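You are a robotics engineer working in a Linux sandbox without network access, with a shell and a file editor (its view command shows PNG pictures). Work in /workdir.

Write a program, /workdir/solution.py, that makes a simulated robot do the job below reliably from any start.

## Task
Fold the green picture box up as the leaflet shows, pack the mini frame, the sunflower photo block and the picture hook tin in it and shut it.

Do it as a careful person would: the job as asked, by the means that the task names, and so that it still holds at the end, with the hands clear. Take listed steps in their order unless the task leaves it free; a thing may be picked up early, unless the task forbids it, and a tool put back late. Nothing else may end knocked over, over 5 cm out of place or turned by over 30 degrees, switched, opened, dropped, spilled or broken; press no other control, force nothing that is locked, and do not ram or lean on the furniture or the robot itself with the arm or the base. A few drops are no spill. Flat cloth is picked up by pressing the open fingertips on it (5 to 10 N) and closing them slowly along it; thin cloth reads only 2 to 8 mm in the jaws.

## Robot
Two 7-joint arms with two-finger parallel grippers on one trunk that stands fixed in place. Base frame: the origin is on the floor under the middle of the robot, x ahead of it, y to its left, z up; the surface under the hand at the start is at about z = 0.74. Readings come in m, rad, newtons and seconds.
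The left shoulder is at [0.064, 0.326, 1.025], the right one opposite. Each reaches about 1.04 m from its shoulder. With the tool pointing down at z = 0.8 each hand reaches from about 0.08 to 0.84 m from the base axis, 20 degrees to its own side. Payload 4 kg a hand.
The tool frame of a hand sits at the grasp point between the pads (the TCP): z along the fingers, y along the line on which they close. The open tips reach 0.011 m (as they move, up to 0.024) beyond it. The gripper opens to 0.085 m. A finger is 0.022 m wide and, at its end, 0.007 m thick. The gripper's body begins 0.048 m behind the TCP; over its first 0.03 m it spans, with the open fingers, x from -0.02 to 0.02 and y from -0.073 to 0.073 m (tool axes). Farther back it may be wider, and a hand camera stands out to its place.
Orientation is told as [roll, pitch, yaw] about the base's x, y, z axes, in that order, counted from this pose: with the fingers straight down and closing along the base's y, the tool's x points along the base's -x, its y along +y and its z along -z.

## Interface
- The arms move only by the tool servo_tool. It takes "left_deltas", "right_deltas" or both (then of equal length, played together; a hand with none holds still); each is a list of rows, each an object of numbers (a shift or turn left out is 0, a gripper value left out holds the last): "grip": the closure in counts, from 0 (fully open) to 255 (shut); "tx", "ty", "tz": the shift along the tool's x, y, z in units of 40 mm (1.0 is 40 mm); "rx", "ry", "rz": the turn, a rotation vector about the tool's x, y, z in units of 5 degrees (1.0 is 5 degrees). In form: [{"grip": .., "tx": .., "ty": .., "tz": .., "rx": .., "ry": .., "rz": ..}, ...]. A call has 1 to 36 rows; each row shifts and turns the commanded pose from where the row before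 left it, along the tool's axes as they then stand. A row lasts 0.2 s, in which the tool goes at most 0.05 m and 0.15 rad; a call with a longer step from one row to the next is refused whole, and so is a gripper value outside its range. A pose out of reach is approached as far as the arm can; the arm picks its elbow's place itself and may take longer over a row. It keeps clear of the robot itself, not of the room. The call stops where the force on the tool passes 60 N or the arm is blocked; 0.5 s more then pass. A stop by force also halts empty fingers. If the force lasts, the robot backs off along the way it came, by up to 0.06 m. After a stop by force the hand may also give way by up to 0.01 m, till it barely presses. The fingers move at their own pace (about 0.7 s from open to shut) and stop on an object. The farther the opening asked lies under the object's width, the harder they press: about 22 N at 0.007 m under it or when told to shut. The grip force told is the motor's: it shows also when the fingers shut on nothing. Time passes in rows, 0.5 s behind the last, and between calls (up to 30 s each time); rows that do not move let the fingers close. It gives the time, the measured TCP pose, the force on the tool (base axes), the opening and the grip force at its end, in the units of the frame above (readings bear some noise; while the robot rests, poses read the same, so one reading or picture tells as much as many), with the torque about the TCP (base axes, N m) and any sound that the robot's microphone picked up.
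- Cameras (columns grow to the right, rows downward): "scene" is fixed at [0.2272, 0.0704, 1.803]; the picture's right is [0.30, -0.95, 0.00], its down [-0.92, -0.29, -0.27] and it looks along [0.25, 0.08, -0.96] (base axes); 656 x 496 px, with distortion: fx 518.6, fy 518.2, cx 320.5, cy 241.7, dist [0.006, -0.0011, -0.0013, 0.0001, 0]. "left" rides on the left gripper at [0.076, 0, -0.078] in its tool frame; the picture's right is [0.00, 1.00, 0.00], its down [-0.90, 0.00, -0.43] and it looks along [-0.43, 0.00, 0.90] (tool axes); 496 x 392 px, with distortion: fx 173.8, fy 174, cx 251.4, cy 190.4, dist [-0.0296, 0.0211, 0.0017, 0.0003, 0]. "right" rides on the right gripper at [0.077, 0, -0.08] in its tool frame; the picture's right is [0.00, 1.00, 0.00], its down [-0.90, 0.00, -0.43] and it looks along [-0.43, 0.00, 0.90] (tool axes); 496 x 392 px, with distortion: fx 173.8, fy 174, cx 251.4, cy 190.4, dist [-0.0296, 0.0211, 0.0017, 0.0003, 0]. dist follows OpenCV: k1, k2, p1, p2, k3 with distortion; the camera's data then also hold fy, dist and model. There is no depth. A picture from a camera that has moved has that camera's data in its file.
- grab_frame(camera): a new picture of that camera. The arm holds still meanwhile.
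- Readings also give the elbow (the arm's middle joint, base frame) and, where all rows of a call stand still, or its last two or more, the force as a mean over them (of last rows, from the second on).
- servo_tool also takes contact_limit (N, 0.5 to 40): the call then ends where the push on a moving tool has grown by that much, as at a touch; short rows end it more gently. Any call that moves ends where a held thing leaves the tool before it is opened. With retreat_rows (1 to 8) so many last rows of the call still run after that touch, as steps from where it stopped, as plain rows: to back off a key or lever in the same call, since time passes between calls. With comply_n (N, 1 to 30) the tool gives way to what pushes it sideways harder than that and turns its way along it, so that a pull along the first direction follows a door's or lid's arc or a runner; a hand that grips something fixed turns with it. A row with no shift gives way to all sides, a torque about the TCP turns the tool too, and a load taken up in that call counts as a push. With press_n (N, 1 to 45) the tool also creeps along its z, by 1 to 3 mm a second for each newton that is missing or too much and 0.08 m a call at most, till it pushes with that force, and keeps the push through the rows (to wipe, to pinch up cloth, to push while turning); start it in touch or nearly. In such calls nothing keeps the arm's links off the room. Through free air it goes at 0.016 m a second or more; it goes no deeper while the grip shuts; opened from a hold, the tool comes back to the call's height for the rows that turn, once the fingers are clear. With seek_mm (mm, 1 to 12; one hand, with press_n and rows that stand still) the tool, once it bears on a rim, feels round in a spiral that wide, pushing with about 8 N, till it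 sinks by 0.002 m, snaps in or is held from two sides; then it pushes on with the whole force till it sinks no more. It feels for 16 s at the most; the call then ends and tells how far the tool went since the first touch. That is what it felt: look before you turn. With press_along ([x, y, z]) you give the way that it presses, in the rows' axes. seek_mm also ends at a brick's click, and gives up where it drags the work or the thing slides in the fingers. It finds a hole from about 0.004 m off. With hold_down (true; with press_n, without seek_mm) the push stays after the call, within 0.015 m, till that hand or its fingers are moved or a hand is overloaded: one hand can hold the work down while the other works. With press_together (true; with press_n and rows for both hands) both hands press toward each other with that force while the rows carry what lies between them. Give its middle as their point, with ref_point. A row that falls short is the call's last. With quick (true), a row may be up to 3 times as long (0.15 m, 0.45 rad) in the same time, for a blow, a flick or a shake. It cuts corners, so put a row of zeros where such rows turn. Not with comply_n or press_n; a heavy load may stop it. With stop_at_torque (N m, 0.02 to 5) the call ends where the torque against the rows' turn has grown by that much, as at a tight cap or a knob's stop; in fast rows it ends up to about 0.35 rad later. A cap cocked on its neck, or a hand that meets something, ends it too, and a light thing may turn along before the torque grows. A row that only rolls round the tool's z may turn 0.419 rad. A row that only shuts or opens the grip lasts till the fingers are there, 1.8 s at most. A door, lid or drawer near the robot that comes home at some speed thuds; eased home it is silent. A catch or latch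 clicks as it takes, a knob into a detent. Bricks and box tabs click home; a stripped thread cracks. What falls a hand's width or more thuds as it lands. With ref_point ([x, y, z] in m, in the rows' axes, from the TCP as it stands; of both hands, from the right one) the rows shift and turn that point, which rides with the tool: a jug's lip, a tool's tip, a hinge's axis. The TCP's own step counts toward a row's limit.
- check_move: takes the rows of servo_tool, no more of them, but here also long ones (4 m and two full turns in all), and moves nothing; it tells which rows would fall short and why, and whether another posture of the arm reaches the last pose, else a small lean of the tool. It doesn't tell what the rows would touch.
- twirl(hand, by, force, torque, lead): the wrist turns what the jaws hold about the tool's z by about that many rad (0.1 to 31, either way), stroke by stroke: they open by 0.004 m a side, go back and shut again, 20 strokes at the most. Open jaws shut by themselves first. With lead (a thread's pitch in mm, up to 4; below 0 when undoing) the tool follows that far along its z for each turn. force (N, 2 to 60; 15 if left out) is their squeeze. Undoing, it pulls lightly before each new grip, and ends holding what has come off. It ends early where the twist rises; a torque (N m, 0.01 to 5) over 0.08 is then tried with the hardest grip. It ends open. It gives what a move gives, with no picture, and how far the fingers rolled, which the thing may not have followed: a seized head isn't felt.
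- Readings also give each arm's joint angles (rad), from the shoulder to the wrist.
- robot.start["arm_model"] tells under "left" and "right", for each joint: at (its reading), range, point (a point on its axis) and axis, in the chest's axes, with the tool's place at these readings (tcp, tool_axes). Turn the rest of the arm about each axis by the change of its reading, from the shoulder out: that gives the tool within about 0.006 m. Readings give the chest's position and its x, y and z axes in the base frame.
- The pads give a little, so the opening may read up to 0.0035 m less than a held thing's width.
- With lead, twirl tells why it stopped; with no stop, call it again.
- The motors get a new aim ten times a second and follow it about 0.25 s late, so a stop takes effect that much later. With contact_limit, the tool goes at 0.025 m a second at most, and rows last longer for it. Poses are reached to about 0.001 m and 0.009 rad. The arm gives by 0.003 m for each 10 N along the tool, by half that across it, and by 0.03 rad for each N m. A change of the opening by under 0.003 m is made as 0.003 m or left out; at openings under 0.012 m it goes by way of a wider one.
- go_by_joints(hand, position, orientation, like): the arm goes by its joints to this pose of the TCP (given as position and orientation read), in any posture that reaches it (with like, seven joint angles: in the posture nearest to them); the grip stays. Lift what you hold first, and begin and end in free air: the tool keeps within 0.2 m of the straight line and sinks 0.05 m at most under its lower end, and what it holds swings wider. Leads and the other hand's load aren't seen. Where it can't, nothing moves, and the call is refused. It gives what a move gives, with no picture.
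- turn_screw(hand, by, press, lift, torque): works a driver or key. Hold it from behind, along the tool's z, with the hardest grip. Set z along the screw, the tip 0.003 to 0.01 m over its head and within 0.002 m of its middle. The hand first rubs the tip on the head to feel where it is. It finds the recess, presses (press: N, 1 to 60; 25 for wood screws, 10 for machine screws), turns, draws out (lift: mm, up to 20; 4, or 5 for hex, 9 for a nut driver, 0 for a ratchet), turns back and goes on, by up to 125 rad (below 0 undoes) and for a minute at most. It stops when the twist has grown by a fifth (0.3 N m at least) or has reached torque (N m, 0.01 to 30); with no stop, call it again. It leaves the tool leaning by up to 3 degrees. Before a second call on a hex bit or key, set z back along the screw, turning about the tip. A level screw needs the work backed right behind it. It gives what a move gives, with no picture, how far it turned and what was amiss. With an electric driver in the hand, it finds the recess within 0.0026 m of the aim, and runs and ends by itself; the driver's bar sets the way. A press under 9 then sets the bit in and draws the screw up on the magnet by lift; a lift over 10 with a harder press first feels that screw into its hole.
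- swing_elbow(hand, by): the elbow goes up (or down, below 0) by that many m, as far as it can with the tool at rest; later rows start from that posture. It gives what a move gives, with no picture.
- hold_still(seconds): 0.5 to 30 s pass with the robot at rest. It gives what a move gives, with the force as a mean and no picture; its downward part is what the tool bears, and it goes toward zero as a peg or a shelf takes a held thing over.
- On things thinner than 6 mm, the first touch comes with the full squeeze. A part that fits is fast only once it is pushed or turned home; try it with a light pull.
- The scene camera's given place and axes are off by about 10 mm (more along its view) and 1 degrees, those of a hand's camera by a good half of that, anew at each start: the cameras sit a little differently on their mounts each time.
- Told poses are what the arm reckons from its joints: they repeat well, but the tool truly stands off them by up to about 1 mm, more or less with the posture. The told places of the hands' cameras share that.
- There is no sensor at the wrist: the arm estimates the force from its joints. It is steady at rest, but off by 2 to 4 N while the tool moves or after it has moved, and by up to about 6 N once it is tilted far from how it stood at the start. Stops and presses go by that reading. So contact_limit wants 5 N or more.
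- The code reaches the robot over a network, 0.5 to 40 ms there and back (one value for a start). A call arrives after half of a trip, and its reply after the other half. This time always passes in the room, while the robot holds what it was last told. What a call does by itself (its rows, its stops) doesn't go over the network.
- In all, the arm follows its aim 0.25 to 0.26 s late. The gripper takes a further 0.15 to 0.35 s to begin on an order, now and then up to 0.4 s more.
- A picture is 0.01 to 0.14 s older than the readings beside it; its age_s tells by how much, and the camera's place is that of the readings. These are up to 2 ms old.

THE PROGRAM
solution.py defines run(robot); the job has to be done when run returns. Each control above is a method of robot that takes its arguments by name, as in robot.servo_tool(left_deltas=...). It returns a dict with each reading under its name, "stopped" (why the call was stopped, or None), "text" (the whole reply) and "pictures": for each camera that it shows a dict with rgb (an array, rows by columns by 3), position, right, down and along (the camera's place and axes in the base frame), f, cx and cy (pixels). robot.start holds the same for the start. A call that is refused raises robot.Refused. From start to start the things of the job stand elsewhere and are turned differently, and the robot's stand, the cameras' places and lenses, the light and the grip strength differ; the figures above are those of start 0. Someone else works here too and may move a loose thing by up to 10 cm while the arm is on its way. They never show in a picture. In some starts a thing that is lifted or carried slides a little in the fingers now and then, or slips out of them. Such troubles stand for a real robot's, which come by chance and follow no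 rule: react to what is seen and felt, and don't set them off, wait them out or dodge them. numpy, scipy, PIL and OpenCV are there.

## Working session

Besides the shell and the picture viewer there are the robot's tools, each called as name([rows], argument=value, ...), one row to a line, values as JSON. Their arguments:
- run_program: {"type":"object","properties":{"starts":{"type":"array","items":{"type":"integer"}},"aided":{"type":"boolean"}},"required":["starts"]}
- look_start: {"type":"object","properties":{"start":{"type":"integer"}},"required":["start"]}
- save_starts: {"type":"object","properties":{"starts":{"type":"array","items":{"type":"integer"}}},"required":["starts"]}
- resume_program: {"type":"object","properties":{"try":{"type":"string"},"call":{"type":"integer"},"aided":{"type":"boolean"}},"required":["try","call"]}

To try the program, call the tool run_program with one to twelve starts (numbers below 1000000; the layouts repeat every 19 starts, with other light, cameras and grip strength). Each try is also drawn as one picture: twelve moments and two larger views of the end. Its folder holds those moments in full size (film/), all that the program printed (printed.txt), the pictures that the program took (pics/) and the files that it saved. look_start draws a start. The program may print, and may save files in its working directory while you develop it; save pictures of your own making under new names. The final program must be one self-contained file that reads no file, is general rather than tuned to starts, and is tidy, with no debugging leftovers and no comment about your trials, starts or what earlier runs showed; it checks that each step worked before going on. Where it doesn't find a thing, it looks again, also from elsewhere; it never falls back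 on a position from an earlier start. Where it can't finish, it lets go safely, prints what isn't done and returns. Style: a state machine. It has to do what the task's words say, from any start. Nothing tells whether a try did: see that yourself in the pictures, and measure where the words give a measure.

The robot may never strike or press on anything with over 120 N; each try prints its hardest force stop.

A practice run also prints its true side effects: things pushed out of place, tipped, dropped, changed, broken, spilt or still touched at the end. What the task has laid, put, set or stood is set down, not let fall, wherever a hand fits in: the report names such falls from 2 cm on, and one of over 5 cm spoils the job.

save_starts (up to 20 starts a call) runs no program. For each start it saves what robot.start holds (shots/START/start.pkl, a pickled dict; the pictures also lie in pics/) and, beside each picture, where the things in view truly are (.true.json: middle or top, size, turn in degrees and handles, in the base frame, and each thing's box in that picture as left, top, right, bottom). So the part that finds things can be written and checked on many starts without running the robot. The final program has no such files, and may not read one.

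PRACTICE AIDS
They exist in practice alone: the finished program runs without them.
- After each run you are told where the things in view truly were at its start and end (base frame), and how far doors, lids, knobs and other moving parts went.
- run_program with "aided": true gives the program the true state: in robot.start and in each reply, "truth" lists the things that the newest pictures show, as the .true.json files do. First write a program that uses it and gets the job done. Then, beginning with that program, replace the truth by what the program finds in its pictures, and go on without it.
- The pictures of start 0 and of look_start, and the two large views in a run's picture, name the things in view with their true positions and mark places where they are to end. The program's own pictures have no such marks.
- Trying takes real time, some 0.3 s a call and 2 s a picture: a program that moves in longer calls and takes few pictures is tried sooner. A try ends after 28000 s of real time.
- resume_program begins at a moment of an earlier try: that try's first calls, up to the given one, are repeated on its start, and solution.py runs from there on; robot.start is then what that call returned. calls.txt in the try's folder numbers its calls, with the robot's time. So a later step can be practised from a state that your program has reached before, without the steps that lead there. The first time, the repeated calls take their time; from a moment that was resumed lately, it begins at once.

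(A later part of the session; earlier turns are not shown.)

run_program(starts=[46,312,394,370,356,313,351,332,339,398,327,317], aided=true)

```text
start 46: the program ran to its end; ended at 786 s after 345 calls; force stops 0; side effects: none; picture: runs/076_start46/film.png
truly, at the start (base frame, m): green picture box middle [0.521, 0.24, 0.741], turned 22.0 degrees; mini frame middle [0.439, -0.12, 0.748], turned -73.0 degrees; green picture box inside top [0.52, 0.242, 0.743], turned 22.0 degrees; sunflower photo block middle [0.411, -0.007, 0.748], turned -160.0 degrees; picture hook tin middle [0.679, -0.094, 0.748], turned 25.0 degrees; green picture box inner wall middle [0.59, 0.066, 0.741], turned to -0.0 degrees (shut 90.0, open 0.0); green picture box left front ear middle [0.454, 0.076, 0.741], turned to -0.0 degrees (shut 90.0, open 0.0); green picture box wall top middle [0.579, 0.093, 0.741], turned to -0.0 degrees (shut 90.0, open 0.0); green picture box back wall middle [0.474, 0.36, 0.741], turned to -0.0 degrees (shut 90.0, open 0.0); green picture box left back ear middle [0.36, 0.314, 0.741], turned to 0.0 degrees (shut 90.0, open 0.0); green picture box front wall middle [0.568, 0.121, 0.741], turned to -0.0 degrees (shut 90.0, open 0.0); green picture box left side middle [0.407, 0.195, 0.741], turned to 0.0 degrees (shut 90.0, open 0.0); green picture box right back ear middle [0.589, 0.404, 0.741], turned to 0.0 degrees (shut 90.0, open 0.0); green picture box right side middle [0.636, 0.286, 0.741], turned to 0.0 degrees (shut 90.0, open 0.0); green picture box lid middle [0.429, 0.474, 0.741], turned to 0.0 degrees (shut 90.0, open 0.0); mantel clock middle [0.7, -0.345, 0.809], turned -90.0 degrees
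truly, at the end (base frame, m): green picture box wall top middle [0.473, 0.051, 0.795], turned to 88.3 degrees (shut 90.0, open 0.0); green picture box lid middle [0.507, 0.15, 0.793], turned to 92.3 degrees (shut 90.0, open 0.0); green picture box front wall middle [0.472, 0.047, 0.768], turned to 89.5 degrees (shut 90.0, open 0.0); green picture box lid flap middle [0.476, 0.058, 0.77], turned to 87.6 degrees (shut 90.0, open 0.0); green picture box inner wall middle [0.474, 0.054, 0.769], turned to 90.9 degrees (shut 90.0, open 0.0); green picture box back wall middle [0.538, 0.241, 0.768], turned to 88.4 degrees (shut 90.0, open 0.0); green picture box right front ear middle [0.537, 0.029, 0.768], turned to 89.6 degrees (shut 90.0, open 0.0); green picture box right lid wing middle [0.591, 0.117, 0.772], turned to 94.5 degrees (shut 90.0, open 0.0); green picture box left side middle [0.413, 0.175, 0.768], turned to 89.4 degrees (shut 90.0, open 0.0); green picture box right side middle [0.597, 0.112, 0.768], turned to 89.3 degrees (shut 90.0, open 0.0); green picture box leaflet middle [0.829, 0.243, 0.873], turned -88.0 degrees
truly, parts that move: green picture box inner wall turns from 90 (shut) to 0 (open) degrees: -0 at the start, -0 to 122.6 on the way, 90.9 at the end; green picture box left front ear turns from 90 (shut) to 0 (open) degrees: -0 at the start, -21.8 to 146.4 on the way, 89.6 at the end; green picture box wall top turns from 90 (shut) to 0 (open) degrees: -0 at the start, -0 to 94 on the way, 88.3 at the end; green picture box back wall turns from 90 (shut) to 0 (open) degrees: -0 at the start, -1 to 88.9 on the way, 88.4 at the end; green picture box left back ear turns from 90 (shut) to 0 (open) degrees: 0 at the start, -21.8 to 156.2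 on the way, 89.5 at the end; green picture box front wall turns from 90 (shut) to 0 (open) degrees: -0 at the start, -0 to 93.2 on the way, 89.5 at the end; green picture box left side turns from 90 (shut) to 0 (open) degrees: 0 at the start, 0 to 144.1 on the way, 89.4 at the end; green picture box right back ear turns from 90 (shut) to 0 (open) degrees: 0 at the start, -21.2 to 152 on the way, 89.5 at the end
The box is folded, packed and shut.
final Ns=89 Fs=89 NF=90 FF=90 NB=90 FB=90 fw=90 wt=88 iw=91 bw=88 lid=92 Nw=92 Fw=94 fl=88

start 312: the program ran to its end; ended at 791 s after 343 calls; force stops 0; side effects: none; picture: runs/076_start312/film.png
truly, at the start (base frame, m): green picture box middle [0.521, 0.24, 0.741], turned 22.0 degrees; mini frame middle [0.439, -0.12, 0.748], turned -73.0 degrees; green picture box inside top [0.521, 0.242, 0.743], turned 22.0 degrees; sunflower photo block middle [0.411, -0.007, 0.748], turned -160.0 degrees; picture hook tin middle [0.679, -0.094, 0.748], turned 25.0 degrees; green picture box right back ear middle [0.589, 0.404, 0.741], turned to 0.0 degrees (shut 90.0, open 0.0); green picture box back wall middle [0.474, 0.359, 0.741], turned to -0.0 degrees (shut 90.0, open 0.0); green picture box right lid wing middle [0.532, 0.519, 0.741], turned to 0.0 degrees (shut 90.0, open 0.0); green picture box lid middle [0.429, 0.474, 0.741], turned to 0.0 degrees (shut 90.0, open 0.0); green picture box right side middle [0.636, 0.286, 0.741], turned to 0.0 degrees (shut 90.0, open 0.0); green picture box left back ear middle [0.36, 0.314, 0.741], turned to 0.0 degrees (shut 90.0, open 0.0); green picture box left lid wing middle [0.322, 0.436, 0.741], turned to 0.0 degrees (shut 90.0, open 0.0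); mantel clock middle [0.7, -0.345, 0.809], turned -90.0 degrees; green picture box lid flap middle [0.385, 0.584, 0.741], turned to 0.0 degrees (shut 90.0, open 0.0); green picture box inner wall middle [0.59, 0.066, 0.741], turned to -0.0 degrees (shut 90.0, open 0.0); green picture box left front ear middle [0.454, 0.076, 0.741], turned to -0.0 degrees (shut 90.0, open 0.0)
truly, at the end (base frame, m): green picture box wall top middle [0.467, 0.073, 0.795], turned to 86.5 degrees (shut 90.0, open 0.0); green picture box lid middle [0.506, 0.17, 0.792], turned to 93.0 degrees (shut 90.0, open 0.0); green picture box front wall middle [0.466, 0.07, 0.768], turned to 89.5 degrees (shut 90.0, open 0.0); green picture box inner wall middle [0.469, 0.076, 0.769], turned to 92.8 degrees (shut 90.0, open 0.0); green picture box lid flap middle [0.47, 0.08, 0.768], turned to 86.9 degrees (shut 90.0, open 0.0); green picture box back wall middle [0.542, 0.259, 0.768], turned to 88.2 degrees (shut 90.0, open 0.0); green picture box right front ear middle [0.53, 0.048, 0.768], turned to 89.6 degrees (shut 90.0, open 0.0); green picture box left lid wing middle [0.42, 0.201, 0.771], turned to 91.3 degrees (shut 90.0, open 0.0); green picture box right lid wing middle [0.589, 0.133, 0.771], turned to 94.3 degrees (shut 90.0, open 0.0); green picture box left side middle [0.414, 0.2, 0.768], turned to 89.4 degrees (shut 90.0, open 0.0); green picture box right side middle [0.594, 0.128, 0.768], turned to 89.4 degrees (shut 90.0, open 0.0); green picture box leaflet middle [0.829, 0.242, 0.873], turned -88.0 degrees
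truly, parts that move: green picture box right back ear turns from 90 (shut) to 0 (open) degrees: 0 at the start, -25 to 152.6 on the way, 89.5 at the end; green picture box back wall turns from 90 (shut) to 0 (open) degrees: -0 at the start, -1 to 89.1 on the way, 88.2 at the end; green picture box right lid wing turns from 90 (shut) to 0 (open) degrees: 0 at the start, 0 to 160.7 on the way, 94.3 at the end; green picture box lid turns from 90 (shut) to 0 (open) degrees: 0 at the start, -0.3 to 93 on the way, 93 at the end; green picture box right side turns from 90 (shut) to 0 (open) degrees: 0 at the start, 0 to 145.3 on the way, 89.4 at the end; green picture box left back ear turns from 90 (shut) to 0 (open) degrees: 0 at the start, -26.2 to 155.6 on the way, 89.5 at the end; green picture box left lid wing turns from 90 (shut) to 0 (open) degrees: 0 at the start, 0 to 155.5 on the way, 91.3 at the end; green picture box lid flap turns from 90 (shut) to 0 (open) degrees: 0 at the start, -1.2 to 101.2 on the way, 86.9 at the end
The box is folded, packed and shut.
final Ns=89 Fs=89 NF=90 FF=90 NB=90 FB=90 fw=90 wt=86 iw=93 bw=88 lid=93 Nw=91 Fw=94 fl=87

start 394: the program ran to its end; ended at 768 s after 327 calls; force stops 0; side effects: none; picture: runs/076_start394/film.png
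truly, at the start (base frame, m): green picture box middle [0.455, 0.093, 0.741], turned -18.0 degrees; mini frame middle [0.441, -0.227, 0.748], turned 90.0 degrees; green picture box inside top [0.455, 0.095, 0.743], turned -18.0 degrees; sunflower photo block middle [0.564, -0.21, 0.748], turned -175.0 degrees; picture hook tin middle [0.629, -0.077, 0.748], turned -111.0 degrees; green picture box back wall middle [0.494, 0.215, 0.741], turned to -0.0 degrees (shut 90.0, open 0.0); green picture box right back ear middle [0.611, 0.176, 0.741], turned to 0.0 degrees (shut 90.0, open 0.0); green picture box right side middle [0.572, 0.055, 0.741], turned to 0.0 degrees (shut 90.0, open 0.0); green picture box lid middle [0.532, 0.332, 0.741], turned to 0.0 degrees (shut 90.0, open 0.0); green picture box left back ear middle [0.377, 0.252, 0.741], turned to 0.0 degrees (shut 90.0, open 0.0); green picture box leaflet middle [0.771, 0.215, 0.873], turned -102.0 degrees; green picture box right lid wing middle [0.641, 0.3, 0.741], turned to 0.0 degrees (shut 90.0, open 0.0); green picture box left side middle [0.337, 0.131, 0.741], turned to 0.0 degrees (shut 90.0, open 0.0); green picture box left lid wing middle [0.426, 0.37, 0.741], turned to 0.0 degrees (shut 90.0, open 0.0); green picture box front wall middle [0.415, -0.029, 0.741], turned to -0.0 degrees (shut 90.0, open 0.0); green picture box inner wall middle [0.396, -0.085, 0.741], turned to 0.0 degrees (shut 90.0, open 0.0)
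truly, at the end (base frame, m): green picture box wall top middle [0.403, 0.007, 0.794], turned to 91.1 degrees (shut 90.0, open 0.0); green picture box lid middle [0.428, 0.109, 0.791], turned to 93.3 degrees (shut 90.0, open 0.0); green picture box front wall middle [0.402, 0.004, 0.768], turned to 89.5 degrees (shut 90.0, open 0.0); green picture box inner wall middle [0.404, 0.011, 0.768], turned to 88.4 degrees (shut 90.0, open 0.0); green picture box back wall middle [0.452, 0.202, 0.768], turned to 88.6 degrees (shut 90.0, open 0.0); green picture box lid flap middle [0.405, 0.015, 0.766], turned to 86.3 degrees (shut 90.0, open 0.0); green picture box right front ear middle [0.468, -0.009, 0.768], turned to 89.6 degrees (shut 90.0, open 0.0); green picture box right lid wing middle [0.515, 0.084, 0.77], turned to 94.5 degrees (shut 90.0, open 0.0); green picture box left lid wing middle [0.338, 0.129, 0.77], turned to 89.6 degrees (shut 90.0, open 0.0); green picture box right side middle [0.521, 0.079, 0.768], turned to 89.5 degrees (shut 90.0, open 0.0); green picture box left side middle [0.333, 0.126, 0.768], turned to 89.5 degrees (shut 90.0, open 0.0); green picture box leaflet middle [0.771, 0.215, 0.873], turned -102.0 degrees; mantel clock middle [0.6, -0.395, 0.809], turned -90.0 degrees
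truly, parts that move: green picture box back wall turns from 90 (shut) to 0 (open) degrees: -0 at the start, -0.8 to 88.9 on the way, 88.6 at the end; green picture box right back ear turns from 90 (shut) to 0 (open) degrees: 0 at the start, -20.3 to 153.4 on the way, 89.5 at the end; green picture box right side turns from 90 (shut) to 0 (open) degrees: 0 at the start, 0 to 143.6 on the way, 89.5 at the end; green picture box lid turns from 90 (shut) to 0 (open) degrees: 0 at the start, -0.2 to 93.3 on the way, 93.3 at the end; green picture box left back ear turns from 90 (shut) to 0 (open) degrees: 0 at the start, -27.9 to 155.4 on the way, 89.5 at the end; green picture box right lid wing turns from 90 (shut) to 0 (open) degrees: 0 at the start, -0.3 to 161 on the way, 94.5 at the end; green picture box left side turns from 90 (shut) to 0 (open) degrees: 0 at the start, 0 to 146.8 on the way, 89.5 at the end; green picture box left lid wing turns from 90 (shut) to 0 (open) degrees: 0 at the start, -0.3 to 152.4 on the way, 89.6 at the end
The box is folded, packed and shut.
final Ns=90 Fs=90 NF=90 FF=90 NB=90 FB=90 fw=90 wt=91 iw=88 bw=89 lid=93 Nw=90 Fw=94 fl=86

start 370: the program ran to its end; ended at 779 s after 332 calls; force stops 0; side effects: none; picture: runs/076_start370/film.png
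truly, at the start (base frame, m): green picture box middle [0.442, 0.236, 0.741], turned -18.0 degrees; mini frame middle [0.641, -0.14, 0.748], turned -137.0 degrees; green picture box inside top [0.443, 0.238, 0.743], turned -18.0 degrees; sunflower photo block middle [0.386, -0.121, 0.748], turned 110.0 degrees; picture hook tin middle [0.474, -0.119, 0.748], turned 168.0 degrees; mantel clock middle [0.6, -0.345, 0.809], turned -90.0 degrees; green picture box right side middle [0.559, 0.198, 0.741], turned to 0.0 degrees (shut 90.0, open 0.0); green picture box back wall middle [0.483, 0.358, 0.741], turned to -0.0 degrees (shut 90.0, open 0.0); green picture box right back ear middle [0.599, 0.319, 0.741], turned to 0.0 degrees (shut 90.0, open 0.0); green picture box front wall middle [0.402, 0.115, 0.741], turned to -0.0 degrees (shut 90.0, open 0.0); green picture box leaflet middle [0.736, 0.175, 0.873], turned -86.0 degrees; green picture box right front ear middle [0.519, 0.077, 0.741], turned to -0.0 degrees (shut 90.0, open 0.0); green picture box left side middle [0.326, 0.275, 0.741], turned to 0.0 degrees (shut 90.0, open 0.0); green picture box wall top middle [0.392, 0.086, 0.741], turned to -0.0 degrees (shut 90.0, open 0.0); small spray bottle trigger middle [0.779, -0.341, 0.92], turned to -0.0 degrees (shut 0.0, open 20.0); green picture box left back ear middle [0.366, 0.396, 0.741], turned to 0.0 degrees (shut 90.0, open 0.0)
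truly, at the end (base frame, m): green picture box wall top middle [0.474, 0.037, 0.795], turned to 89.1 degrees (shut 90.0, open 0.0); green picture box lid middle [0.473, 0.142, 0.792], turned to 93.3 degrees (shut 90.0, open 0.0); green picture box front wall middle [0.474, 0.033, 0.768], turned to 89.5 degrees (shut 90.0, open 0.0); green picture box inner wall middle [0.474, 0.041, 0.769], turned to 90.2 degrees (shut 90.0, open 0.0); green picture box lid flap middle [0.474, 0.045, 0.767], turned to 86.5 degrees (shut 90.0, open 0.0); green picture box back wall middle [0.472, 0.238, 0.768], turned to 88.3 degrees (shut 90.0, open 0.0); green picture box right front ear middle [0.541, 0.037, 0.768], turned to 89.6 degrees (shut 90.0, open 0.0); green picture box right lid wing middle [0.564, 0.139, 0.771], turned to 93.6 degrees (shut 90.0, open 0.0); green picture box left lid wing middle [0.382, 0.138, 0.771], turned to 94.0 degrees (shut 90.0, open 0.0); green picture box right side middle [0.57, 0.136, 0.768], turned to 89.5 degrees (shut 90.0, open 0.0); green picture box left side middle [0.376, 0.135, 0.768], turned to 89.5 degrees (shut 90.0, open 0.0); green picture box leaflet middle [0.736, 0.175, 0.873], turned -86.0 degrees; hour hand middle [0.568, -0.34, 0.822], turned to -0.0 degrees (shut 0.0, open 360.0); second hand middle [0.566, -0.345, 0.831], turned to -0.0 degrees (shut 0.0, open 360.0); mantel clock middle [0.6, -0.345, 0.809], turned -90.0 degrees
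truly, parts that move: green picture box right side turns from 90 (shut) to 0 (open) degrees: 0 at the start, 0 to 143 on the way, 89.5 at the end; green picture box back wall turns from 90 (shut) to 0 (open) degrees: -0 at the start, -0.7 to 88.7 on the way, 88.3 at the end; green picture box right back ear turns from 90 (shut) to 0 (open) degrees: 0 at the start, -18.6 to 152.3 on the way, 89.6 at the end; green picture box front wall turns from 90 (shut) to 0 (open) degrees: -0 at the start, -0 to 93.1 on the way, 89.5 at the end; green picture box right front ear turns from 90 (shut) to 0 (open) degrees: -0 at the start, -18.6 to 145.2 on the way, 89.6 at the end; green picture box left side turns from 90 (shut) to 0 (open) degrees: 0 at the start, 0 to 146.7 on the way, 89.5 at the end; green picture box wall top turns from 90 (shut) to 0 (open) degrees: -0 at the start, -0 to 92.8 on the way, 89.1 at the end; small spray bottle trigger turns from 0 (shut) to 20 (open) degrees: -0 at the start, -0 to -0 on the way, -0 at the end
The box is folded, packed and shut.
final Ns=90 Fs=90 NF=90 FF=90 NB=90 FB=90 fw=90 wt=89 iw=90 bw=88 lid=93 Nw=94 Fw=94 fl=86

start 356: the program ran to its end; ended at 759 s after 325 calls; force stops 0; side effects: none; picture: runs/076_start356/film.png
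truly, at the start (base frame, m): green picture box middle [0.455, 0.093, 0.741], turned -18.0 degrees; mini frame middle [0.441, -0.227, 0.748], turned 90.0 degrees; green picture box inside top [0.455, 0.095, 0.743], turned -18.0 degrees; sunflower photo block middle [0.564, -0.21, 0.748], turned -175.0 degrees; picture hook tin middle [0.629, -0.077, 0.748], turned -111.0 degrees; green picture box back wall middle [0.494, 0.215, 0.741], turned to -0.0 degrees (shut 90.0, open 0.0); green picture box lid middle [0.532, 0.332, 0.741], turned to 0.0 degrees (shut 90.0, open 0.0); green picture box right back ear middle [0.611, 0.176, 0.741], turned to 0.0 degrees (shut 90.0, open 0.0); green picture box right lid wing middle [0.641, 0.3, 0.741], turned to 0.0 degrees (shut 90.0, open 0.0); green picture box leaflet middle [0.771, 0.215, 0.873], turned -102.0 degrees; green picture box left back ear middle [0.377, 0.252, 0.741], turned to 0.0 degrees (shut 90.0, open 0.0); green picture box left lid wing middle [0.426, 0.37, 0.741], turned to 0.0 degrees (shut 90.0, open 0.0); mantel clock middle [0.6, -0.395, 0.809], turned -90.0 degrees; green picture box right side middle [0.572, 0.055, 0.741], turned to 0.0 degrees (shut 90.0, open 0.0); green picture box lid flap middle [0.569, 0.444, 0.741], turned to 0.0 degrees (shut 90.0, open 0.0); green picture box left side middle [0.337, 0.131, 0.741], turned to 0.0 degrees (shut 90.0, open 0.0)
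truly, at the end (base frame, m): green picture box wall top middle [0.41, -0.008, 0.795], turned to 90.0 degrees (shut 90.0, open 0.0); green picture box lid middle [0.428, 0.094, 0.794], turned to 90.8 degrees (shut 90.0, open 0.0); green picture box front wall middle [0.41, -0.012, 0.768], turned to 89.5 degrees (shut 90.0, open 0.0); green picture box lid flap middle [0.411, -0.001, 0.771], turned to 89.3 degrees (shut 90.0, open 0.0); green picture box inner wall middle [0.411, -0.004, 0.768], turned to 89.2 degrees (shut 90.0, open 0.0); green picture box back wall middle [0.445, 0.189, 0.768], turned to 89.7 degrees (shut 90.0, open 0.0); green picture box right front ear middle [0.477, -0.02, 0.768], turned to 89.6 degrees (shut 90.0, open 0.0); green picture box right lid wing middle [0.517, 0.075, 0.773], turned to 92.0 degrees (shut 90.0, open 0.0); green picture box left lid wing middle [0.337, 0.106, 0.773], turned to 92.0 degrees (shut 90.0, open 0.0); green picture box right side middle [0.522, 0.072, 0.768], turned to 89.3 degrees (shut 90.0, open 0.0); green picture box left side middle [0.332, 0.105, 0.768], turned to 89.3 degrees (shut 90.0, open 0.0); green picture box leaflet middle [0.771, 0.215, 0.873], turned -102.0 degrees
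truly, parts that move: green picture box back wall turns from 90 (shut) to 0 (open) degrees: -0 at the start, -1.8 to 90.4 on the way, 89.7 at the end; green picture box lid turns from 90 (shut) to 0 (open) degrees: 0 at the start, -0.7 to 90.8 on the way, 90.8 at the end; green picture box right back ear turns from 90 (shut) to 0 (open) degrees: 0 at the start, -19.6 to 153.8 on the way, 89.6 at the end; green picture box right lid wing turns from 90 (shut) to 0 (open) degrees: 0 at the start, -0.3 to 156.9 on the way, 92 at the end; green picture box left back ear turns from 90 (shut) to 0 (open) degrees: 0 at the start, -27.9 to 153.5 on the way, 89.6 at the end; green picture box left lid wing turns from 90 (shut) to 0 (open) degrees: 0 at the start, -0.8 to 158.7 on the way, 92 at the end; green picture box right side turns from 90 (shut) to 0 (open) degrees: 0 at the start, 0 to 143.3 on the way, 89.3 at the end; green picture box lid flap turns from 90 (shut) to 0 (open) degrees: 0 at the start, -1.3 to 105.5 on the way, 89.3 at the end
The box is folded, packed and shut.
final Ns=89 Fs=89 NF=90 FF=90 NB=90 FB=90 fw=90 wt=90 iw=89 bw=90 lid=91 Nw=92 Fw=92 fl=89

start 313: the program ran to its end; ended at 816 s after 353 calls; force stops 0; side effects: none; picture: runs/076_start313/film.png
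truly, at the start (base frame, m): green picture box middle [0.442, 0.237, 0.741], turned -18.0 degrees; mini frame middle [0.641, -0.14, 0.748], turned -137.0 degrees; green picture box inside top [0.443, 0.238, 0.743], turned -18.0 degrees; sunflower photo block middle [0.386, -0.121, 0.748], turned 110.0 degrees; picture hook tin middle [0.474, -0.119, 0.748], turned 168.0 degrees; green picture box right side middle [0.559, 0.198, 0.741], turned to 0.0 degrees (shut 90.0, open 0.0); green picture box back wall middle [0.483, 0.358, 0.741], turned to -0.0 degrees (shut 90.0, open 0.0); green picture box right back ear middle [0.599, 0.319, 0.741], turned to 0.0 degrees (shut 90.0, open 0.0); green picture box left side middle [0.325, 0.276, 0.741], turned to 0.0 degrees (shut 90.0, open 0.0); green picture box front wall middle [0.402, 0.115, 0.741], turned to -0.0 degrees (shut 90.0, open 0.0); green picture box leaflet middle [0.736, 0.175, 0.873], turned -86.0 degrees; green picture box right front ear middle [0.519, 0.077, 0.741], turned to -0.0 degrees (shut 90.0, open 0.0); green picture box left back ear middle [0.366, 0.396, 0.741], turned to 0.0 degrees (shut 90.0, open 0.0); green picture box wall top middle [0.392, 0.087, 0.741], turned to -0.0 degrees (shut 90.0, open 0.0); mantel clock middle [0.6, -0.345, 0.809], turned -90.0 degrees; green picture box inner wall middle [0.383, 0.059, 0.741], turned to 0.0 degrees (shut 90.0, open 0.0)
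truly, at the end (base frame, m): green picture box wall top middle [0.477, 0.033, 0.795], turned to 90.1 degrees (shut 90.0, open 0.0); green picture box lid middle [0.474, 0.139, 0.793], turned to 93.3 degrees (shut 90.0, open 0.0); green picture box front wall middle [0.477, 0.03, 0.768], turned to 89.5 degrees (shut 90.0, open 0.0); green picture box inner wall middle [0.477, 0.037, 0.768], turned to 89.2 degrees (shut 90.0, open 0.0); green picture box lid flap middle [0.477, 0.041, 0.769], turned to 86.5 degrees (shut 90.0, open 0.0); green picture box back wall middle [0.471, 0.234, 0.768], turned to 87.7 degrees (shut 90.0, open 0.0); green picture box right front ear middle [0.545, 0.035, 0.768], turned to 89.6 degrees (shut 90.0, open 0.0); green picture box right lid wing middle [0.567, 0.138, 0.772], turned to 88.0 degrees (shut 90.0, open 0.0); green picture box left lid wing middle [0.382, 0.133, 0.772], turned to 88.5 degrees (shut 90.0, open 0.0); green picture box right side middle [0.571, 0.134, 0.768], turned to 89.4 degrees (shut 90.0, open 0.0); green picture box left side middle [0.378, 0.129, 0.768], turned to 89.4 degrees (shut 90.0, open 0.0); green picture box leaflet middle [0.736, 0.175, 0.873], turned -86.0 degrees; mantel clock middle [0.6, -0.345, 0.809], turned -90.0 degrees
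truly, parts that move: green picture box right side turns from 90 (shut) to 0 (open) degrees: 0 at the start, 0 to 144.7 on the way, 89.4 at the end; green picture box back wall turns from 90 (shut) to 0 (open) degrees: -0 at the start, -0.9 to 87.9 on the way, 87.7 at the end; green picture box right back ear turns from 90 (shut) to 0 (open) degrees: 0 at the start, -23.3 to 153.5 on the way, 89.5 at the end; green picture box left side turns from 90 (shut) to 0 (open) degrees: 0 at the start, 0 to 145.5 on the way, 89.4 at the end; green picture box front wall turns from 90 (shut) to 0 (open) degrees: -0 at the start, -0 to 93.2 on the way, 89.5 at the end; green picture box right front ear turns from 90 (shut) to 0 (open) degrees: -0 at the start, -23.4 to 145.9 on the way, 89.6 at the end; green picture box left back ear turns from 90 (shut) to 0 (open) degrees: 0 at the start, -25.7 to 154.8 on the way, 89.5 at the end; green picture box wall top turns from 90 (shut) to 0 (open) degrees: -0 at the start, -0 to 94.4 on the way, 90.1 at the end
The box is folded, packed and shut.
final Ns=89 Fs=89 NF=90 FF=90 NB=90 FB=90 fw=90 wt=90 iw=89 bw=88 lid=93 Nw=88 Fw=88 fl=86

start 351: the program ran to its end; ended at 763 s after 334 calls; force stops 0; side effects: none; picture: runs/076_start351/film.png
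truly, at the start (base frame, m): green picture box middle [0.442, 0.236, 0.741], turned -18.0 degrees; mini frame middle [0.641, -0.14, 0.748], turned -137.0 degrees; green picture box inside top [0.443, 0.238, 0.743], turned -18.0 degrees; sunflower photo block middle [0.386, -0.121, 0.748], turned 110.0 degrees; picture hook tin middle [0.474, -0.119, 0.748], turned 168.0 degrees; green picture box right side middle [0.559, 0.198, 0.741], turned to 0.0 degrees (shut 90.0, open 0.0); green picture box right back ear middle [0.599, 0.319, 0.741], turned to 0.0 degrees (shut 90.0, open 0.0); hour hand middle [0.568, -0.34, 0.822], turned to -0.0 degrees (shut 0.0, open 360.0); green picture box back wall middle [0.483, 0.358, 0.741], turned to -0.0 degrees (shut 90.0, open 0.0); green picture box leaflet middle [0.736, 0.175, 0.873], turned -86.0 degrees; mantel clock middle [0.6, -0.345, 0.809], turned -90.0 degrees; green picture box right front ear middle [0.519, 0.077, 0.741], turned to -0.0 degrees (shut 90.0, open 0.0); green picture box front wall middle [0.402, 0.115, 0.741], turned to -0.0 degrees (shut 90.0, open 0.0); green picture box left side middle [0.326, 0.275, 0.741], turned to 0.0 degrees (shut 90.0, open 0.0); green picture box left back ear middle [0.366, 0.396, 0.741], turned to 0.0 degrees (shut 90.0, open 0.0); green picture box wall top middle [0.392, 0.086, 0.741], turned to -0.0 degrees (shut 90.0, open 0.0)
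truly, at the end (base frame, m): green picture box wall top middle [0.467, 0.045, 0.795], turned to 90.2 degrees (shut 90.0, open 0.0); green picture box lid middle [0.468, 0.148, 0.791], turned to 91.9 degrees (shut 90.0, open 0.0); green picture box front wall middle [0.467, 0.042, 0.768], turned to 89.5 degrees (shut 90.0, open 0.0); green picture box inner wall middle [0.467, 0.049, 0.768], turned to 89.0 degrees (shut 90.0, open 0.0); green picture box back wall middle [0.47, 0.245, 0.768], turned to 89.9 degrees (shut 90.0, open 0.0); green picture box lid flap middle [0.467, 0.052, 0.766], turned to 88.3 degrees (shut 90.0, open 0.0); green picture box right front ear middle [0.534, 0.044, 0.768], turned to 89.6 degrees (shut 90.0, open 0.0); green picture box right lid wing middle [0.559, 0.144, 0.77], turned to 93.3 degrees (shut 90.0, open 0.0); green picture box right side middle [0.565, 0.142, 0.768], turned to 89.4 degrees (shut 90.0, open 0.0); green picture box left side middle [0.372, 0.145, 0.768], turned to 89.4 degrees (shut 90.0, open 0.0); green picture box leaflet middle [0.736, 0.175, 0.873], turned -86.0 degrees; hour hand middle [0.568, -0.34, 0.822], turned to -0.0 degrees (shut 0.0, open 360.0); mantel clock middle [0.6, -0.345, 0.809], turned -90.0 degrees
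truly, parts that move: green picture box right side turns from 90 (shut) to 0 (open) degrees: 0 at the start, 0 to 144.8 on the way, 89.4 at the end; green picture box right back ear turns from 90 (shut) to 0 (open) degrees: 0 at the start, -23.7 to 154.3 on the way, 89.6 at the end; hour hand turns from 0 (shut) to 360 (open) degrees: -0 at the start, -0 to -0 on the way, -0 at the end; green picture box back wall turns from 90 (shut) to 0 (open) degrees: -0 at the start, -0.4 to 90.5 on the way, 89.9 at the end; green picture box right front ear turns from 90 (shut) to 0 (open) degrees: -0 at the start, -23.8 to 144.8 on the way, 89.6 at the end; green picture box front wall turns from 90 (shut) to 0 (open) degrees: -0 at the start, -0 to 92.9 on the way, 89.5 at the end; green picture box left side turns from 90 (shut) to 0 (open) degrees: 0 at the start, 0 to 146.6 on the way, 89.4 at the end; green picture box left back ear turns from 90 (shut) to 0 (open) degrees: 0 at the start, -27.9 to 156 on the way, 89.6 at the end
The box is folded, packed and shut.
final Ns=89 Fs=89 NF=90 FF=90 NB=90 FB=90 fw=90 wt=90 iw=89 bw=90 lid=92 Nw=95 Fw=93 fl=88

start 332: the program ran to its end; ended at 790 s after 344 calls; force stops 0; side effects: none; picture: runs/076_start332/film.png
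truly, at the start (base frame, m): green picture box middle [0.442, 0.237, 0.741], turned -18.0 degrees; mini frame middle [0.641, -0.14, 0.748], turned -137.0 degrees; green picture box inside top [0.443, 0.238, 0.743], turned -18.0 degrees; sunflower photo block middle [0.386, -0.121, 0.748], turned 110.0 degrees; picture hook tin middle [0.474, -0.119, 0.748], turned 168.0 degrees; green picture box right side middle [0.559, 0.198, 0.741], turned to 0.0 degrees (shut 90.0, open 0.0); green picture box leaflet middle [0.736, 0.175, 0.873], turned -86.0 degrees; green picture box right front ear middle [0.519, 0.077, 0.741], turned to -0.0 degrees (shut 90.0, open 0.0); hour hand middle [0.569, -0.34, 0.822], turned to -0.0 degrees (shut 0.0, open 360.0); green picture box front wall middle [0.402, 0.115, 0.741], turned to -0.0 degrees (shut 90.0, open 0.0); green picture box right back ear middle [0.599, 0.319, 0.741], turned to 0.0 degrees (shut 90.0, open 0.0); green picture box wall top middle [0.392, 0.087, 0.741], turned to -0.0 degrees (shut 90.0, open 0.0); green picture box back wall middle [0.483, 0.358, 0.741], turned to -0.0 degrees (shut 90.0, open 0.0); green picture box inner wall middle [0.383, 0.059, 0.741], turned to 0.0 degrees (shut 90.0, open 0.0); mantel clock middle [0.6, -0.345, 0.809], turned -90.0 degrees; green picture box left side middle [0.325, 0.276, 0.741], turned to 0.0 degrees (shut 90.0, open 0.0)
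truly, at the end (base frame, m): green picture box middle [0.476, 0.133, 0.741], turned -2.0 degrees; green picture box wall top middle [0.473, 0.034, 0.795], turned to 86.3 degrees (shut 90.0, open 0.0); green picture box lid middle [0.476, 0.138, 0.793], turned to 91.6 degrees (shut 90.0, open 0.0); green picture box front wall middle [0.473, 0.031, 0.768], turned to 89.5 degrees (shut 90.0, open 0.0); green picture box inner wall middle [0.473, 0.038, 0.769], turned to 93.0 degrees (shut 90.0, open 0.0); green picture box lid flap middle [0.473, 0.042, 0.769], turned to 88.5 degrees (shut 90.0, open 0.0); green picture box back wall middle [0.479, 0.234, 0.768], turned to 89.5 degrees (shut 90.0, open 0.0); green picture box right front ear middle [0.541, 0.032, 0.768], turned to 89.6 degrees (shut 90.0, open 0.0); green picture box right lid wing middle [0.566, 0.132, 0.772], turned to 95.8 degrees (shut 90.0, open 0.0); green picture box left lid wing middle [0.384, 0.137, 0.772], turned to 90.0 degrees (shut 90.0, open 0.0); green picture box right side middle [0.573, 0.13, 0.768], turned to 89.4 degrees (shut 90.0, open 0.0); green picture box left side middle [0.379, 0.135, 0.768], turned to 89.4 degrees (shut 90.0, open 0.0); green picture box leaflet middle [0.736, 0.175, 0.873], turned -86.0 degrees; hour hand middle [0.569, -0.34, 0.822], turned to -0.0 degrees (shut 0.0, open 360.0); mantel clock middle [0.6, -0.345, 0.809], turned -90.0 degrees
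truly, parts that move: green picture box right side turns from 90 (shut) to 0 (open) degrees: 0 at the start, 0 to 145.4 on the way, 89.4 at the end; green picture box right front ear turns from 90 (shut) to 0 (open) degrees: -0 at the start, -25.2 to 145.9 on the way, 89.6 at the end; hour hand turns from 0 (shut) to 360 (open) degrees: -0 at the start, -0 to -0 on the way, -0 at the end; green picture box front wall turns from 90 (shut) to 0 (open) degrees: -0 at the start, -0 to 93 on the way, 89.5 at the end; green picture box right back ear turns from 90 (shut) to 0 (open) degrees: 0 at the start, -25.2 to 151.3 on the way, 89.6 at the end; green picture box wall top turns from 90 (shut) to 0 (open) degrees: -0 at the start, -0 to 92.1 on the way, 86.3 at the end; green picture box back wall turns from 90 (shut) to 0 (open) degrees: -0 at the start, -0.3 to 89.6 on the way, 89.5 at the end; green picture box inner wall turns from 90 (shut) to 0 (open) degrees: 0 at the start, 0 to 121.2 on the way, 93 at the end
The box is folded, packed and shut.
final Ns=89 Fs=89 NF=90 FF=90 NB=90 FB=90 fw=90 wt=86 iw=93 bw=90 lid=92 Nw=90 Fw=96 fl=88

start 339: the program ran to its end; ended at 769 s after 324 calls; force stops 0; side effects: none; picture: runs/076_start339/film.png
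truly, at the start (base frame, m): green picture box middle [0.564, 0.129, 0.741], turned 14.0 degrees; mini frame middle [0.471, -0.153, 0.748], turned 16.0 degrees; green picture box inside top [0.564, 0.13, 0.743], turned 14.0 degrees; sunflower photo block middle [0.615, -0.192, 0.748], turned 24.0 degrees; picture hook tin middle [0.748, -0.136, 0.748], turned 117.0 degrees; green picture box left side middle [0.445, 0.099, 0.741], turned to 0.0 degrees (shut 90.0, open 0.0); green picture box back wall middle [0.534, 0.253, 0.741], turned to -0.0 degrees (shut 90.0, open 0.0); green picture box left back ear middle [0.414, 0.223, 0.741], turned to 0.0 degrees (shut 90.0, open 0.0); green picture box front wall middle [0.595, 0.004, 0.741], turned to -0.0 degrees (shut 90.0, open 0.0); green picture box right side middle [0.684, 0.158, 0.741], turned to 0.0 degrees (shut 90.0, open 0.0); second hand middle [0.666, -0.345, 0.831], turned to -0.0 degrees (shut 0.0, open 360.0); green picture box left front ear middle [0.476, -0.025, 0.741], turned to -0.0 degrees (shut 90.0, open 0.0); hour hand middle [0.668, -0.34, 0.822], turned to -0.0 degrees (shut 0.0, open 360.0); green picture box wall top middle [0.602, -0.025, 0.741], turned to -0.0 degrees (shut 90.0, open 0.0); green picture box right back ear middle [0.653, 0.282, 0.741], turned to 0.0 degrees (shut 90.0, open 0.0); green picture box inner wall middle [0.609, -0.053, 0.741], turned to 0.0 degrees (shut 90.0, open 0.0)
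truly, at the end (base frame, m): green picture box middle [0.535, 0.136, 0.741], turned 2.0 degrees; green picture box wall top middle [0.539, 0.037, 0.794], turned to 93.7 degrees (shut 90.0, open 0.0); green picture box lid middle [0.534, 0.143, 0.791], turned to 94.2 degrees (shut 90.0, open 0.0); green picture box front wall middle [0.539, 0.034, 0.768], turned to 89.5 degrees (shut 90.0, open 0.0); green picture box inner wall middle [0.538, 0.041, 0.768], turned to 85.5 degrees (shut 90.0, open 0.0); green picture box lid flap middle [0.538, 0.045, 0.766], turned to 85.6 degrees (shut 90.0, open 0.0); green picture box back wall middle [0.531, 0.238, 0.768], turned to 87.8 degrees (shut 90.0, open 0.0); green picture box right front ear middle [0.606, 0.04, 0.768], turned to 89.6 degrees (shut 90.0, open 0.0); green picture box right lid wing middle [0.625, 0.143, 0.77], turned to 94.4 degrees (shut 90.0, open 0.0); green picture box left lid wing middle [0.445, 0.136, 0.77], turned to 95.7 degrees (shut 90.0, open 0.0); green picture box right side middle [0.631, 0.139, 0.768], turned to 89.7 degrees (shut 90.0, open 0.0); green picture box left side middle [0.438, 0.132, 0.768], turned to 89.7 degrees (shut 90.0, open 0.0); green picture box leaflet middle [0.85, 0.205, 0.873], turned -86.0 degrees; second hand middle [0.666, -0.345, 0.831], turned to -0.0 degrees (shut 0.0, open 360.0); hour hand middle [0.668, -0.34, 0.822], turned to -0.0 degrees (shut 0.0, open 360.0); mantel clock middle [0.7, -0.345, 0.809], turned -90.0 degrees
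truly, parts that move: green picture box left side turns from 90 (shut) to 0 (open) degrees: 0 at the start, 0 to 145.2 on the way, 89.7 at the end; green picture box back wall turns from 90 (shut) to 0 (open) degrees: -0 at the start, -0.5 to 89.6 on the way, 87.8 at the end; green picture box left back ear turns from 90 (shut) to 0 (open) degrees: 0 at the start, -24.7 to 157.5 on the way, 89.5 at the end; green picture box front wall turns from 90 (shut) to 0 (open) degrees: -0 at the start, -0 to 93.5 on the way, 89.5 at the end; green picture box right side turns from 90 (shut) to 0 (open) degrees: 0 at the start, 0 to 143.8 on the way, 89.7 at the end; second hand turns from 0 (shut) to 360 (open) degrees: -0 at the start, -0 to -0 on the way, -0 at the end; green picture box left front ear turns from 90 (shut) to 0 (open) degrees: -0 at the start, -24.8 to 143.4 on the way, 89.6 at the end; hour hand turns from 0 (shut) to 360 (open) degrees: -0 at the start, -0 to -0 on the way, -0 at the end
The box is folded, packed and shut.
final Ns=90 Fs=90 NF=90 FF=90 NB=90 FB=90 fw=90 wt=94 iw=86 bw=88 lid=94 Nw=96 Fw=94 fl=86

start 398: the program ran to its end; ended at 777 s after 335 calls; force stops 0; side effects: none; picture: runs/076_start398/film.png
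truly, at the start (base frame, m): green picture box middle [0.528, 0.163, 0.741], turned 6.0 degrees; mini frame middle [0.666, -0.154, 0.748], turned 20.0 degrees; green picture box inside top [0.528, 0.165, 0.743], turned 6.0 degrees; sunflower photo block middle [0.5, -0.125, 0.748], turned 136.0 degrees; picture hook tin middle [0.443, -0.233, 0.748], turned -172.0 degrees; green picture box back wall middle [0.514, 0.291, 0.741], turned to -0.0 degrees (shut 90.0, open 0.0); green picture box left side middle [0.405, 0.15, 0.741], turned to 0.0 degrees (shut 90.0, open 0.0); green picture box left back ear middle [0.392, 0.277, 0.741], turned to 0.0 degrees (shut 90.0, open 0.0); green picture box right side middle [0.65, 0.177, 0.741], turned to 0.0 degrees (shut 90.0, open 0.0); green picture box right back ear middle [0.636, 0.303, 0.741], turned to 0.0 degrees (shut 90.0, open 0.0); green picture box front wall middle [0.542, 0.036, 0.741], turned to -0.0 degrees (shut 90.0, open 0.0); green picture box left front ear middle [0.419, 0.023, 0.741], turned to -0.0 degrees (shut 90.0, open 0.0); green picture box wall top middle [0.545, 0.006, 0.741], turned to -0.0 degrees (shut 90.0, open 0.0); green picture box lid middle [0.5, 0.413, 0.741], turned to 0.0 degrees (shut 90.0, open 0.0); green picture box right front ear middle [0.664, 0.05, 0.741], turned to -0.0 degrees (shut 90.0, open 0.0); green picture box inner wall middle [0.548, -0.023, 0.741], turned to 0.0 degrees (shut 90.0, open 0.0)
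truly, at the end (base frame, m): green picture box middle [0.536, 0.076, 0.741], turned 4.0 degrees; green picture box wall top middle [0.543, -0.022, 0.794], turned to 92.0 degrees (shut 90.0, open 0.0); green picture box lid middle [0.536, 0.083, 0.792], turned to 93.7 degrees (shut 90.0, open 0.0); green picture box front wall middle [0.543, -0.025, 0.768], turned to 89.5 degrees (shut 90.0, open 0.0); green picture box inner wall middle [0.543, -0.018, 0.768], turned to 87.2 degrees (shut 90.0, open 0.0); green picture box lid flap middle [0.542, -0.014, 0.768], turned to 86.1 degrees (shut 90.0, open 0.0); green picture box back wall middle [0.529, 0.179, 0.768], turned to 87.7 degrees (shut 90.0, open 0.0); green picture box right lid wing middle [0.627, 0.086, 0.771], turned to 92.8 degrees (shut 90.0, open 0.0); green picture box left lid wing middle [0.444, 0.074, 0.771], turned to 91.0 degrees (shut 90.0, open 0.0); green picture box right side middle [0.633, 0.083, 0.768], turned to 89.6 degrees (shut 90.0, open 0.0); green picture box left side middle [0.44, 0.07, 0.768], turned to 89.6 degrees (shut 90.0, open 0.0); mantel clock middle [0.7, -0.395, 0.809], turned -90.0 degrees; green picture box leaflet middle [0.918, 0.045, 0.873], turned -107.0 degrees
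truly, parts that move: green picture box back wall turns from 90 (shut) to 0 (open) degrees: -0 at the start, -0.6 to 87.7 on the way, 87.7 at the end; green picture box left side turns from 90 (shut) to 0 (open) degrees: 0 at the start, 0 to 144.7 on the way, 89.6 at the end; green picture box left back ear turns from 90 (shut) to 0 (open) degrees: 0 at the start, -23.5 to 156.1 on the way, 89.5 at the end; green picture box right side turns from 90 (shut) to 0 (open) degrees: 0 at the start, 0 to 143.9 on the way, 89.6 at the end; green picture box right back ear turns from 90 (shut) to 0 (open) degrees: 0 at the start, -21.2 to 153.5 on the way, 89.5 at the end; green picture box front wall turns from 90 (shut) to 0 (open) degrees: -0 at the start, -0 to 94 on the way, 89.5 at the end; green picture box left front ear turns from 90 (shut) to 0 (open) degrees: -0 at the start, -23.5 to 143.6 on the way, 89.6 at the end; green picture box wall top turns from 90 (shut) to 0 (open) degrees: -0 at the start, -0 to 98.4 on the way, 92 at the end
The box is folded, packed and shut.
final Ns=90 Fs=90 NF=90 FF=90 NB=90 FB=90 fw=90 wt=92 iw=87 bw=88 lid=94 Nw=91 Fw=93 fl=86

start 327: the program ran to its end; ended at 775 s after 338 calls; force stops 0; side effects: none; picture: runs/076_start327/film.png
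truly, at the start (base frame, m): green picture box middle [0.597, 0.294, 0.741], turned -8.0 degrees; mini frame middle [0.484, -0.004, 0.748], turned 146.0 degrees; green picture box inside top [0.597, 0.295, 0.743], turned -8.0 degrees; sunflower photo block middle [0.636, -0.077, 0.748], turned -18.0 degrees; picture hook tin middle [0.804, -0.032, 0.748], turned 157.0 degrees; green picture box left side middle [0.475, 0.31, 0.741], turned to 0.0 degrees (shut 90.0, open 0.0); green picture box left back ear middle [0.492, 0.436, 0.741], turned to 0.0 degrees (shut 90.0, open 0.0); green picture box back wall middle [0.614, 0.421, 0.741], turned to -0.0 degrees (shut 90.0, open 0.0); green picture box left front ear middle [0.458, 0.183, 0.741], turned to -0.0 degrees (shut 90.0, open 0.0); green picture box front wall middle [0.58, 0.167, 0.741], turned to -0.0 degrees (shut 90.0, open 0.0); green picture box right side middle [0.719, 0.278, 0.741], turned to 0.0 degrees (shut 90.0, open 0.0); green picture box wall top middle [0.576, 0.137, 0.741], turned to -0.0 degrees (shut 90.0, open 0.0); green picture box right back ear middle [0.736, 0.404, 0.741], turned to 0.0 degrees (shut 90.0, open 0.0); flameless candle middle [0.7, -0.57, 0.806], turned -90.0 degrees; green picture box left lid wing middle [0.518, 0.561, 0.741], turned to 0.0 degrees (shut 90.0, open 0.0); green picture box inner wall middle [0.573, 0.108, 0.741], turned to 0.0 degrees (shut 90.0, open 0.0)
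truly, at the end (base frame, m): green picture box middle [0.508, 0.202, 0.741], turned -18.0 degrees; green picture box wall top middle [0.477, 0.108, 0.795], turned to 86.8 degrees (shut 90.0, open 0.0); green picture box lid middle [0.51, 0.208, 0.794], turned to 92.1 degrees (shut 90.0, open 0.0); green picture box front wall middle [0.476, 0.105, 0.768], turned to 89.5 degrees (shut 90.0, open 0.0); green picture box lid flap middle [0.479, 0.116, 0.771], turned to 87.7 degrees (shut 90.0, open 0.0); green picture box inner wall middle [0.478, 0.112, 0.769], turned to 92.5 degrees (shut 90.0, open 0.0); green picture box back wall middle [0.541, 0.299, 0.768], turned to 88.3 degrees (shut 90.0, open 0.0); green picture box right front ear middle [0.541, 0.087, 0.768], turned to 89.6 degrees (shut 90.0, open 0.0); green picture box right lid wing middle [0.595, 0.176, 0.773], turned to 92.6 degrees (shut 90.0, open 0.0); green picture box left lid wing middle [0.421, 0.234, 0.773], turned to 88.0 degrees (shut 90.0, open 0.0); green picture box right side middle [0.6, 0.171, 0.768], turned to 89.3 degrees (shut 90.0, open 0.0); green picture box left side middle [0.416, 0.232, 0.768], turned to 89.3 degrees (shut 90.0, open 0.0); green picture box leaflet middle [0.896, 0.293, 0.873], turned -96.0 degrees; second hand middle [0.666, -0.295, 0.831], turned to -0.0 degrees (shut 0.0, open 360.0); hour hand middle [0.668, -0.29, 0.822], turned to -0.0 degrees (shut 0.0, open 360.0); minute hand middle [0.667, -0.304, 0.826], turned to 0.0 degrees (shut 0.0, open 360.0)
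truly, parts that move: green picture box left side turns from 90 (shut) to 0 (open) degrees: 0 at the start, 0 to 146 on the way, 89.3 at the end; green picture box left back ear turns from 90 (shut) to 0 (open) degrees: 0 at the start, -27 to 154.3 on the way, 89.5 at the end; green picture box back wall turns from 90 (shut) to 0 (open) degrees: -0 at the start, -0.3 to 89.4 on the way, 88.3 at the end; green picture box left front ear turns from 90 (shut) to 0 (open) degrees: -0 at the start, -27.1 to 148.2 on the way, 89.6 at the end; green picture box front wall turns from 90 (shut) to 0 (open) degrees: -0 at the start, -0 to 93 on the way, 89.5 at the end; green picture box right side turns from 90 (shut) to 0 (open) degrees: 0 at the start, 0 to 144.8 on the way, 89.3 at the end; green picture box wall top turns from 90 (shut) to 0 (open) degrees: -0 at the start, -0 to 90.8 on the way, 86.8 at the end; green picture box right back ear turns from 90 (shut) to 0 (open) degrees: 0 at the start, -23.7 to 153.9 on the way, 89.6 at the end
The box is folded, packed and shut.
final Ns=89 Fs=89 NF=90 FF=90 NB=90 FB=90 fw=90 wt=87 iw=92 bw=88 lid=92 Nw=88 Fw=93 fl=88

start 317: the program ran to its end; ended at 779 s after 329 calls; force stops 0; side effects: none; picture: runs/076_start317/film.png
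truly, at the start (base frame, m): green picture box middle [0.561, 0.14, 0.741], turned 21.0 degrees; mini frame middle [0.492, -0.173, 0.748], turned -128.0 degrees; green picture box inside top [0.56, 0.141, 0.743], turned 21.0 degrees; sunflower photo block middle [0.681, -0.121, 0.748], turned -176.0 degrees; picture hook tin middle [0.785, -0.135, 0.748], turned -40.0 degrees; green picture box left side middle [0.446, 0.096, 0.741], turned to 0.0 degrees (shut 90.0, open 0.0); green picture box left back ear middle [0.401, 0.215, 0.741], turned to 0.0 degrees (shut 90.0, open 0.0); green picture box left front ear middle [0.491, -0.023, 0.741], turned to -0.0 degrees (shut 90.0, open 0.0); green picture box back wall middle [0.515, 0.26, 0.741], turned to -0.0 degrees (shut 90.0, open 0.0); green picture box front wall middle [0.606, 0.02, 0.741], turned to -0.0 degrees (shut 90.0, open 0.0); green picture box wall top middle [0.617, -0.008, 0.741], turned to -0.0 degrees (shut 90.0, open 0.0); green picture box left lid wing middle [0.365, 0.338, 0.741], turned to 0.0 degrees (shut 90.0, open 0.0); green picture box inner wall middle [0.627, -0.036, 0.741], turned to -0.0 degrees (shut 90.0, open 0.0); mantel clock middle [0.75, -0.395, 0.809], turned -90.0 degrees; green picture box right side middle [0.676, 0.183, 0.741], turned to 0.0 degrees (shut 90.0, open 0.0); green picture box lid middle [0.472, 0.375, 0.741], turned to 0.0 degrees (shut 90.0, open 0.0)
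truly, at the end (base frame, m): green picture box wall top middle [0.531, -0.007, 0.794], turned to 92.3 degrees (shut 90.0, open 0.0); green picture box lid middle [0.545, 0.098, 0.793], turned to 93.3 degrees (shut 90.0, open 0.0); green picture box front wall middle [0.53, -0.01, 0.768], turned to 89.5 degrees (shut 90.0, open 0.0); green picture box inner wall middle [0.531, -0.003, 0.768], turned to 86.9 degrees (shut 90.0, open 0.0); green picture box lid flap middle [0.532, 0.001, 0.769], turned to 86.5 degrees (shut 90.0, open 0.0); green picture box back wall middle [0.558, 0.192, 0.768], turned to 87.7 degrees (shut 90.0, open 0.0); green picture box right front ear middle [0.598, -0.016, 0.768], turned to 89.6 degrees (shut 90.0, open 0.0); green picture box right lid wing middle [0.634, 0.082, 0.772], turned to 95.0 degrees (shut 90.0, open 0.0); green picture box left lid wing middle [0.454, 0.107, 0.772], turned to 90.5 degrees (shut 90.0, open 0.0); green picture box right side middle [0.64, 0.077, 0.768], turned to 89.6 degrees (shut 90.0, open 0.0); green picture box left side middle [0.449, 0.104, 0.768], turned to 89.6 degrees (shut 90.0, open 0.0); green picture box leaflet middle [0.921, 0.175, 0.873], turned -75.0 degrees; mantel clock middle [0.75, -0.395, 0.809], turned -90.0 degrees
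truly, parts that move: green picture box left side turns from 90 (shut) to 0 (open) degrees: 0 at the start, 0 to 147.3 on the way, 89.6 at the end; green picture box left back ear turns from 90 (shut) to 0 (open) degrees: 0 at the start, -29.4 to 156.5 on the way, 89.7 at the end; green picture box left front ear turns from 90 (shut) to 0 (open) degrees: -0 at the start, -29.4 to 147.1 on the way, 89.6 at the end; green picture box back wall turns from 90 (shut) to 0 (open) degrees: -0 at the start, -0.8 to 90.4 on the way, 87.7 at the end; green picture box front wall turns from 90 (shut) to 0 (open) degrees: -0 at the start, -0 to 93.5 on the way, 89.5 at the end; green picture box wall top turns from 90 (shut) to 0 (open) degrees: -0 at the start, -0 to 94.2 on the way, 92.3 at the end; green picture box left lid wing turns from 90 (shut) to 0 (open) degrees: 0 at the start, -0.5 to 160.7 on the way, 90.5 at the end; green picture box inner wall turns from 90 (shut) to 0 (open) degrees: -0 at the start, -0 to 109.4 on the way, 86.9 at the end
The box is folded, packed and shut.
final Ns=90 Fs=90 NF=90 FF=90 NB=90 FB=90 fw=90 wt=92 iw=87 bw=88 lid=93 Nw=90 Fw=95 fl=86
```

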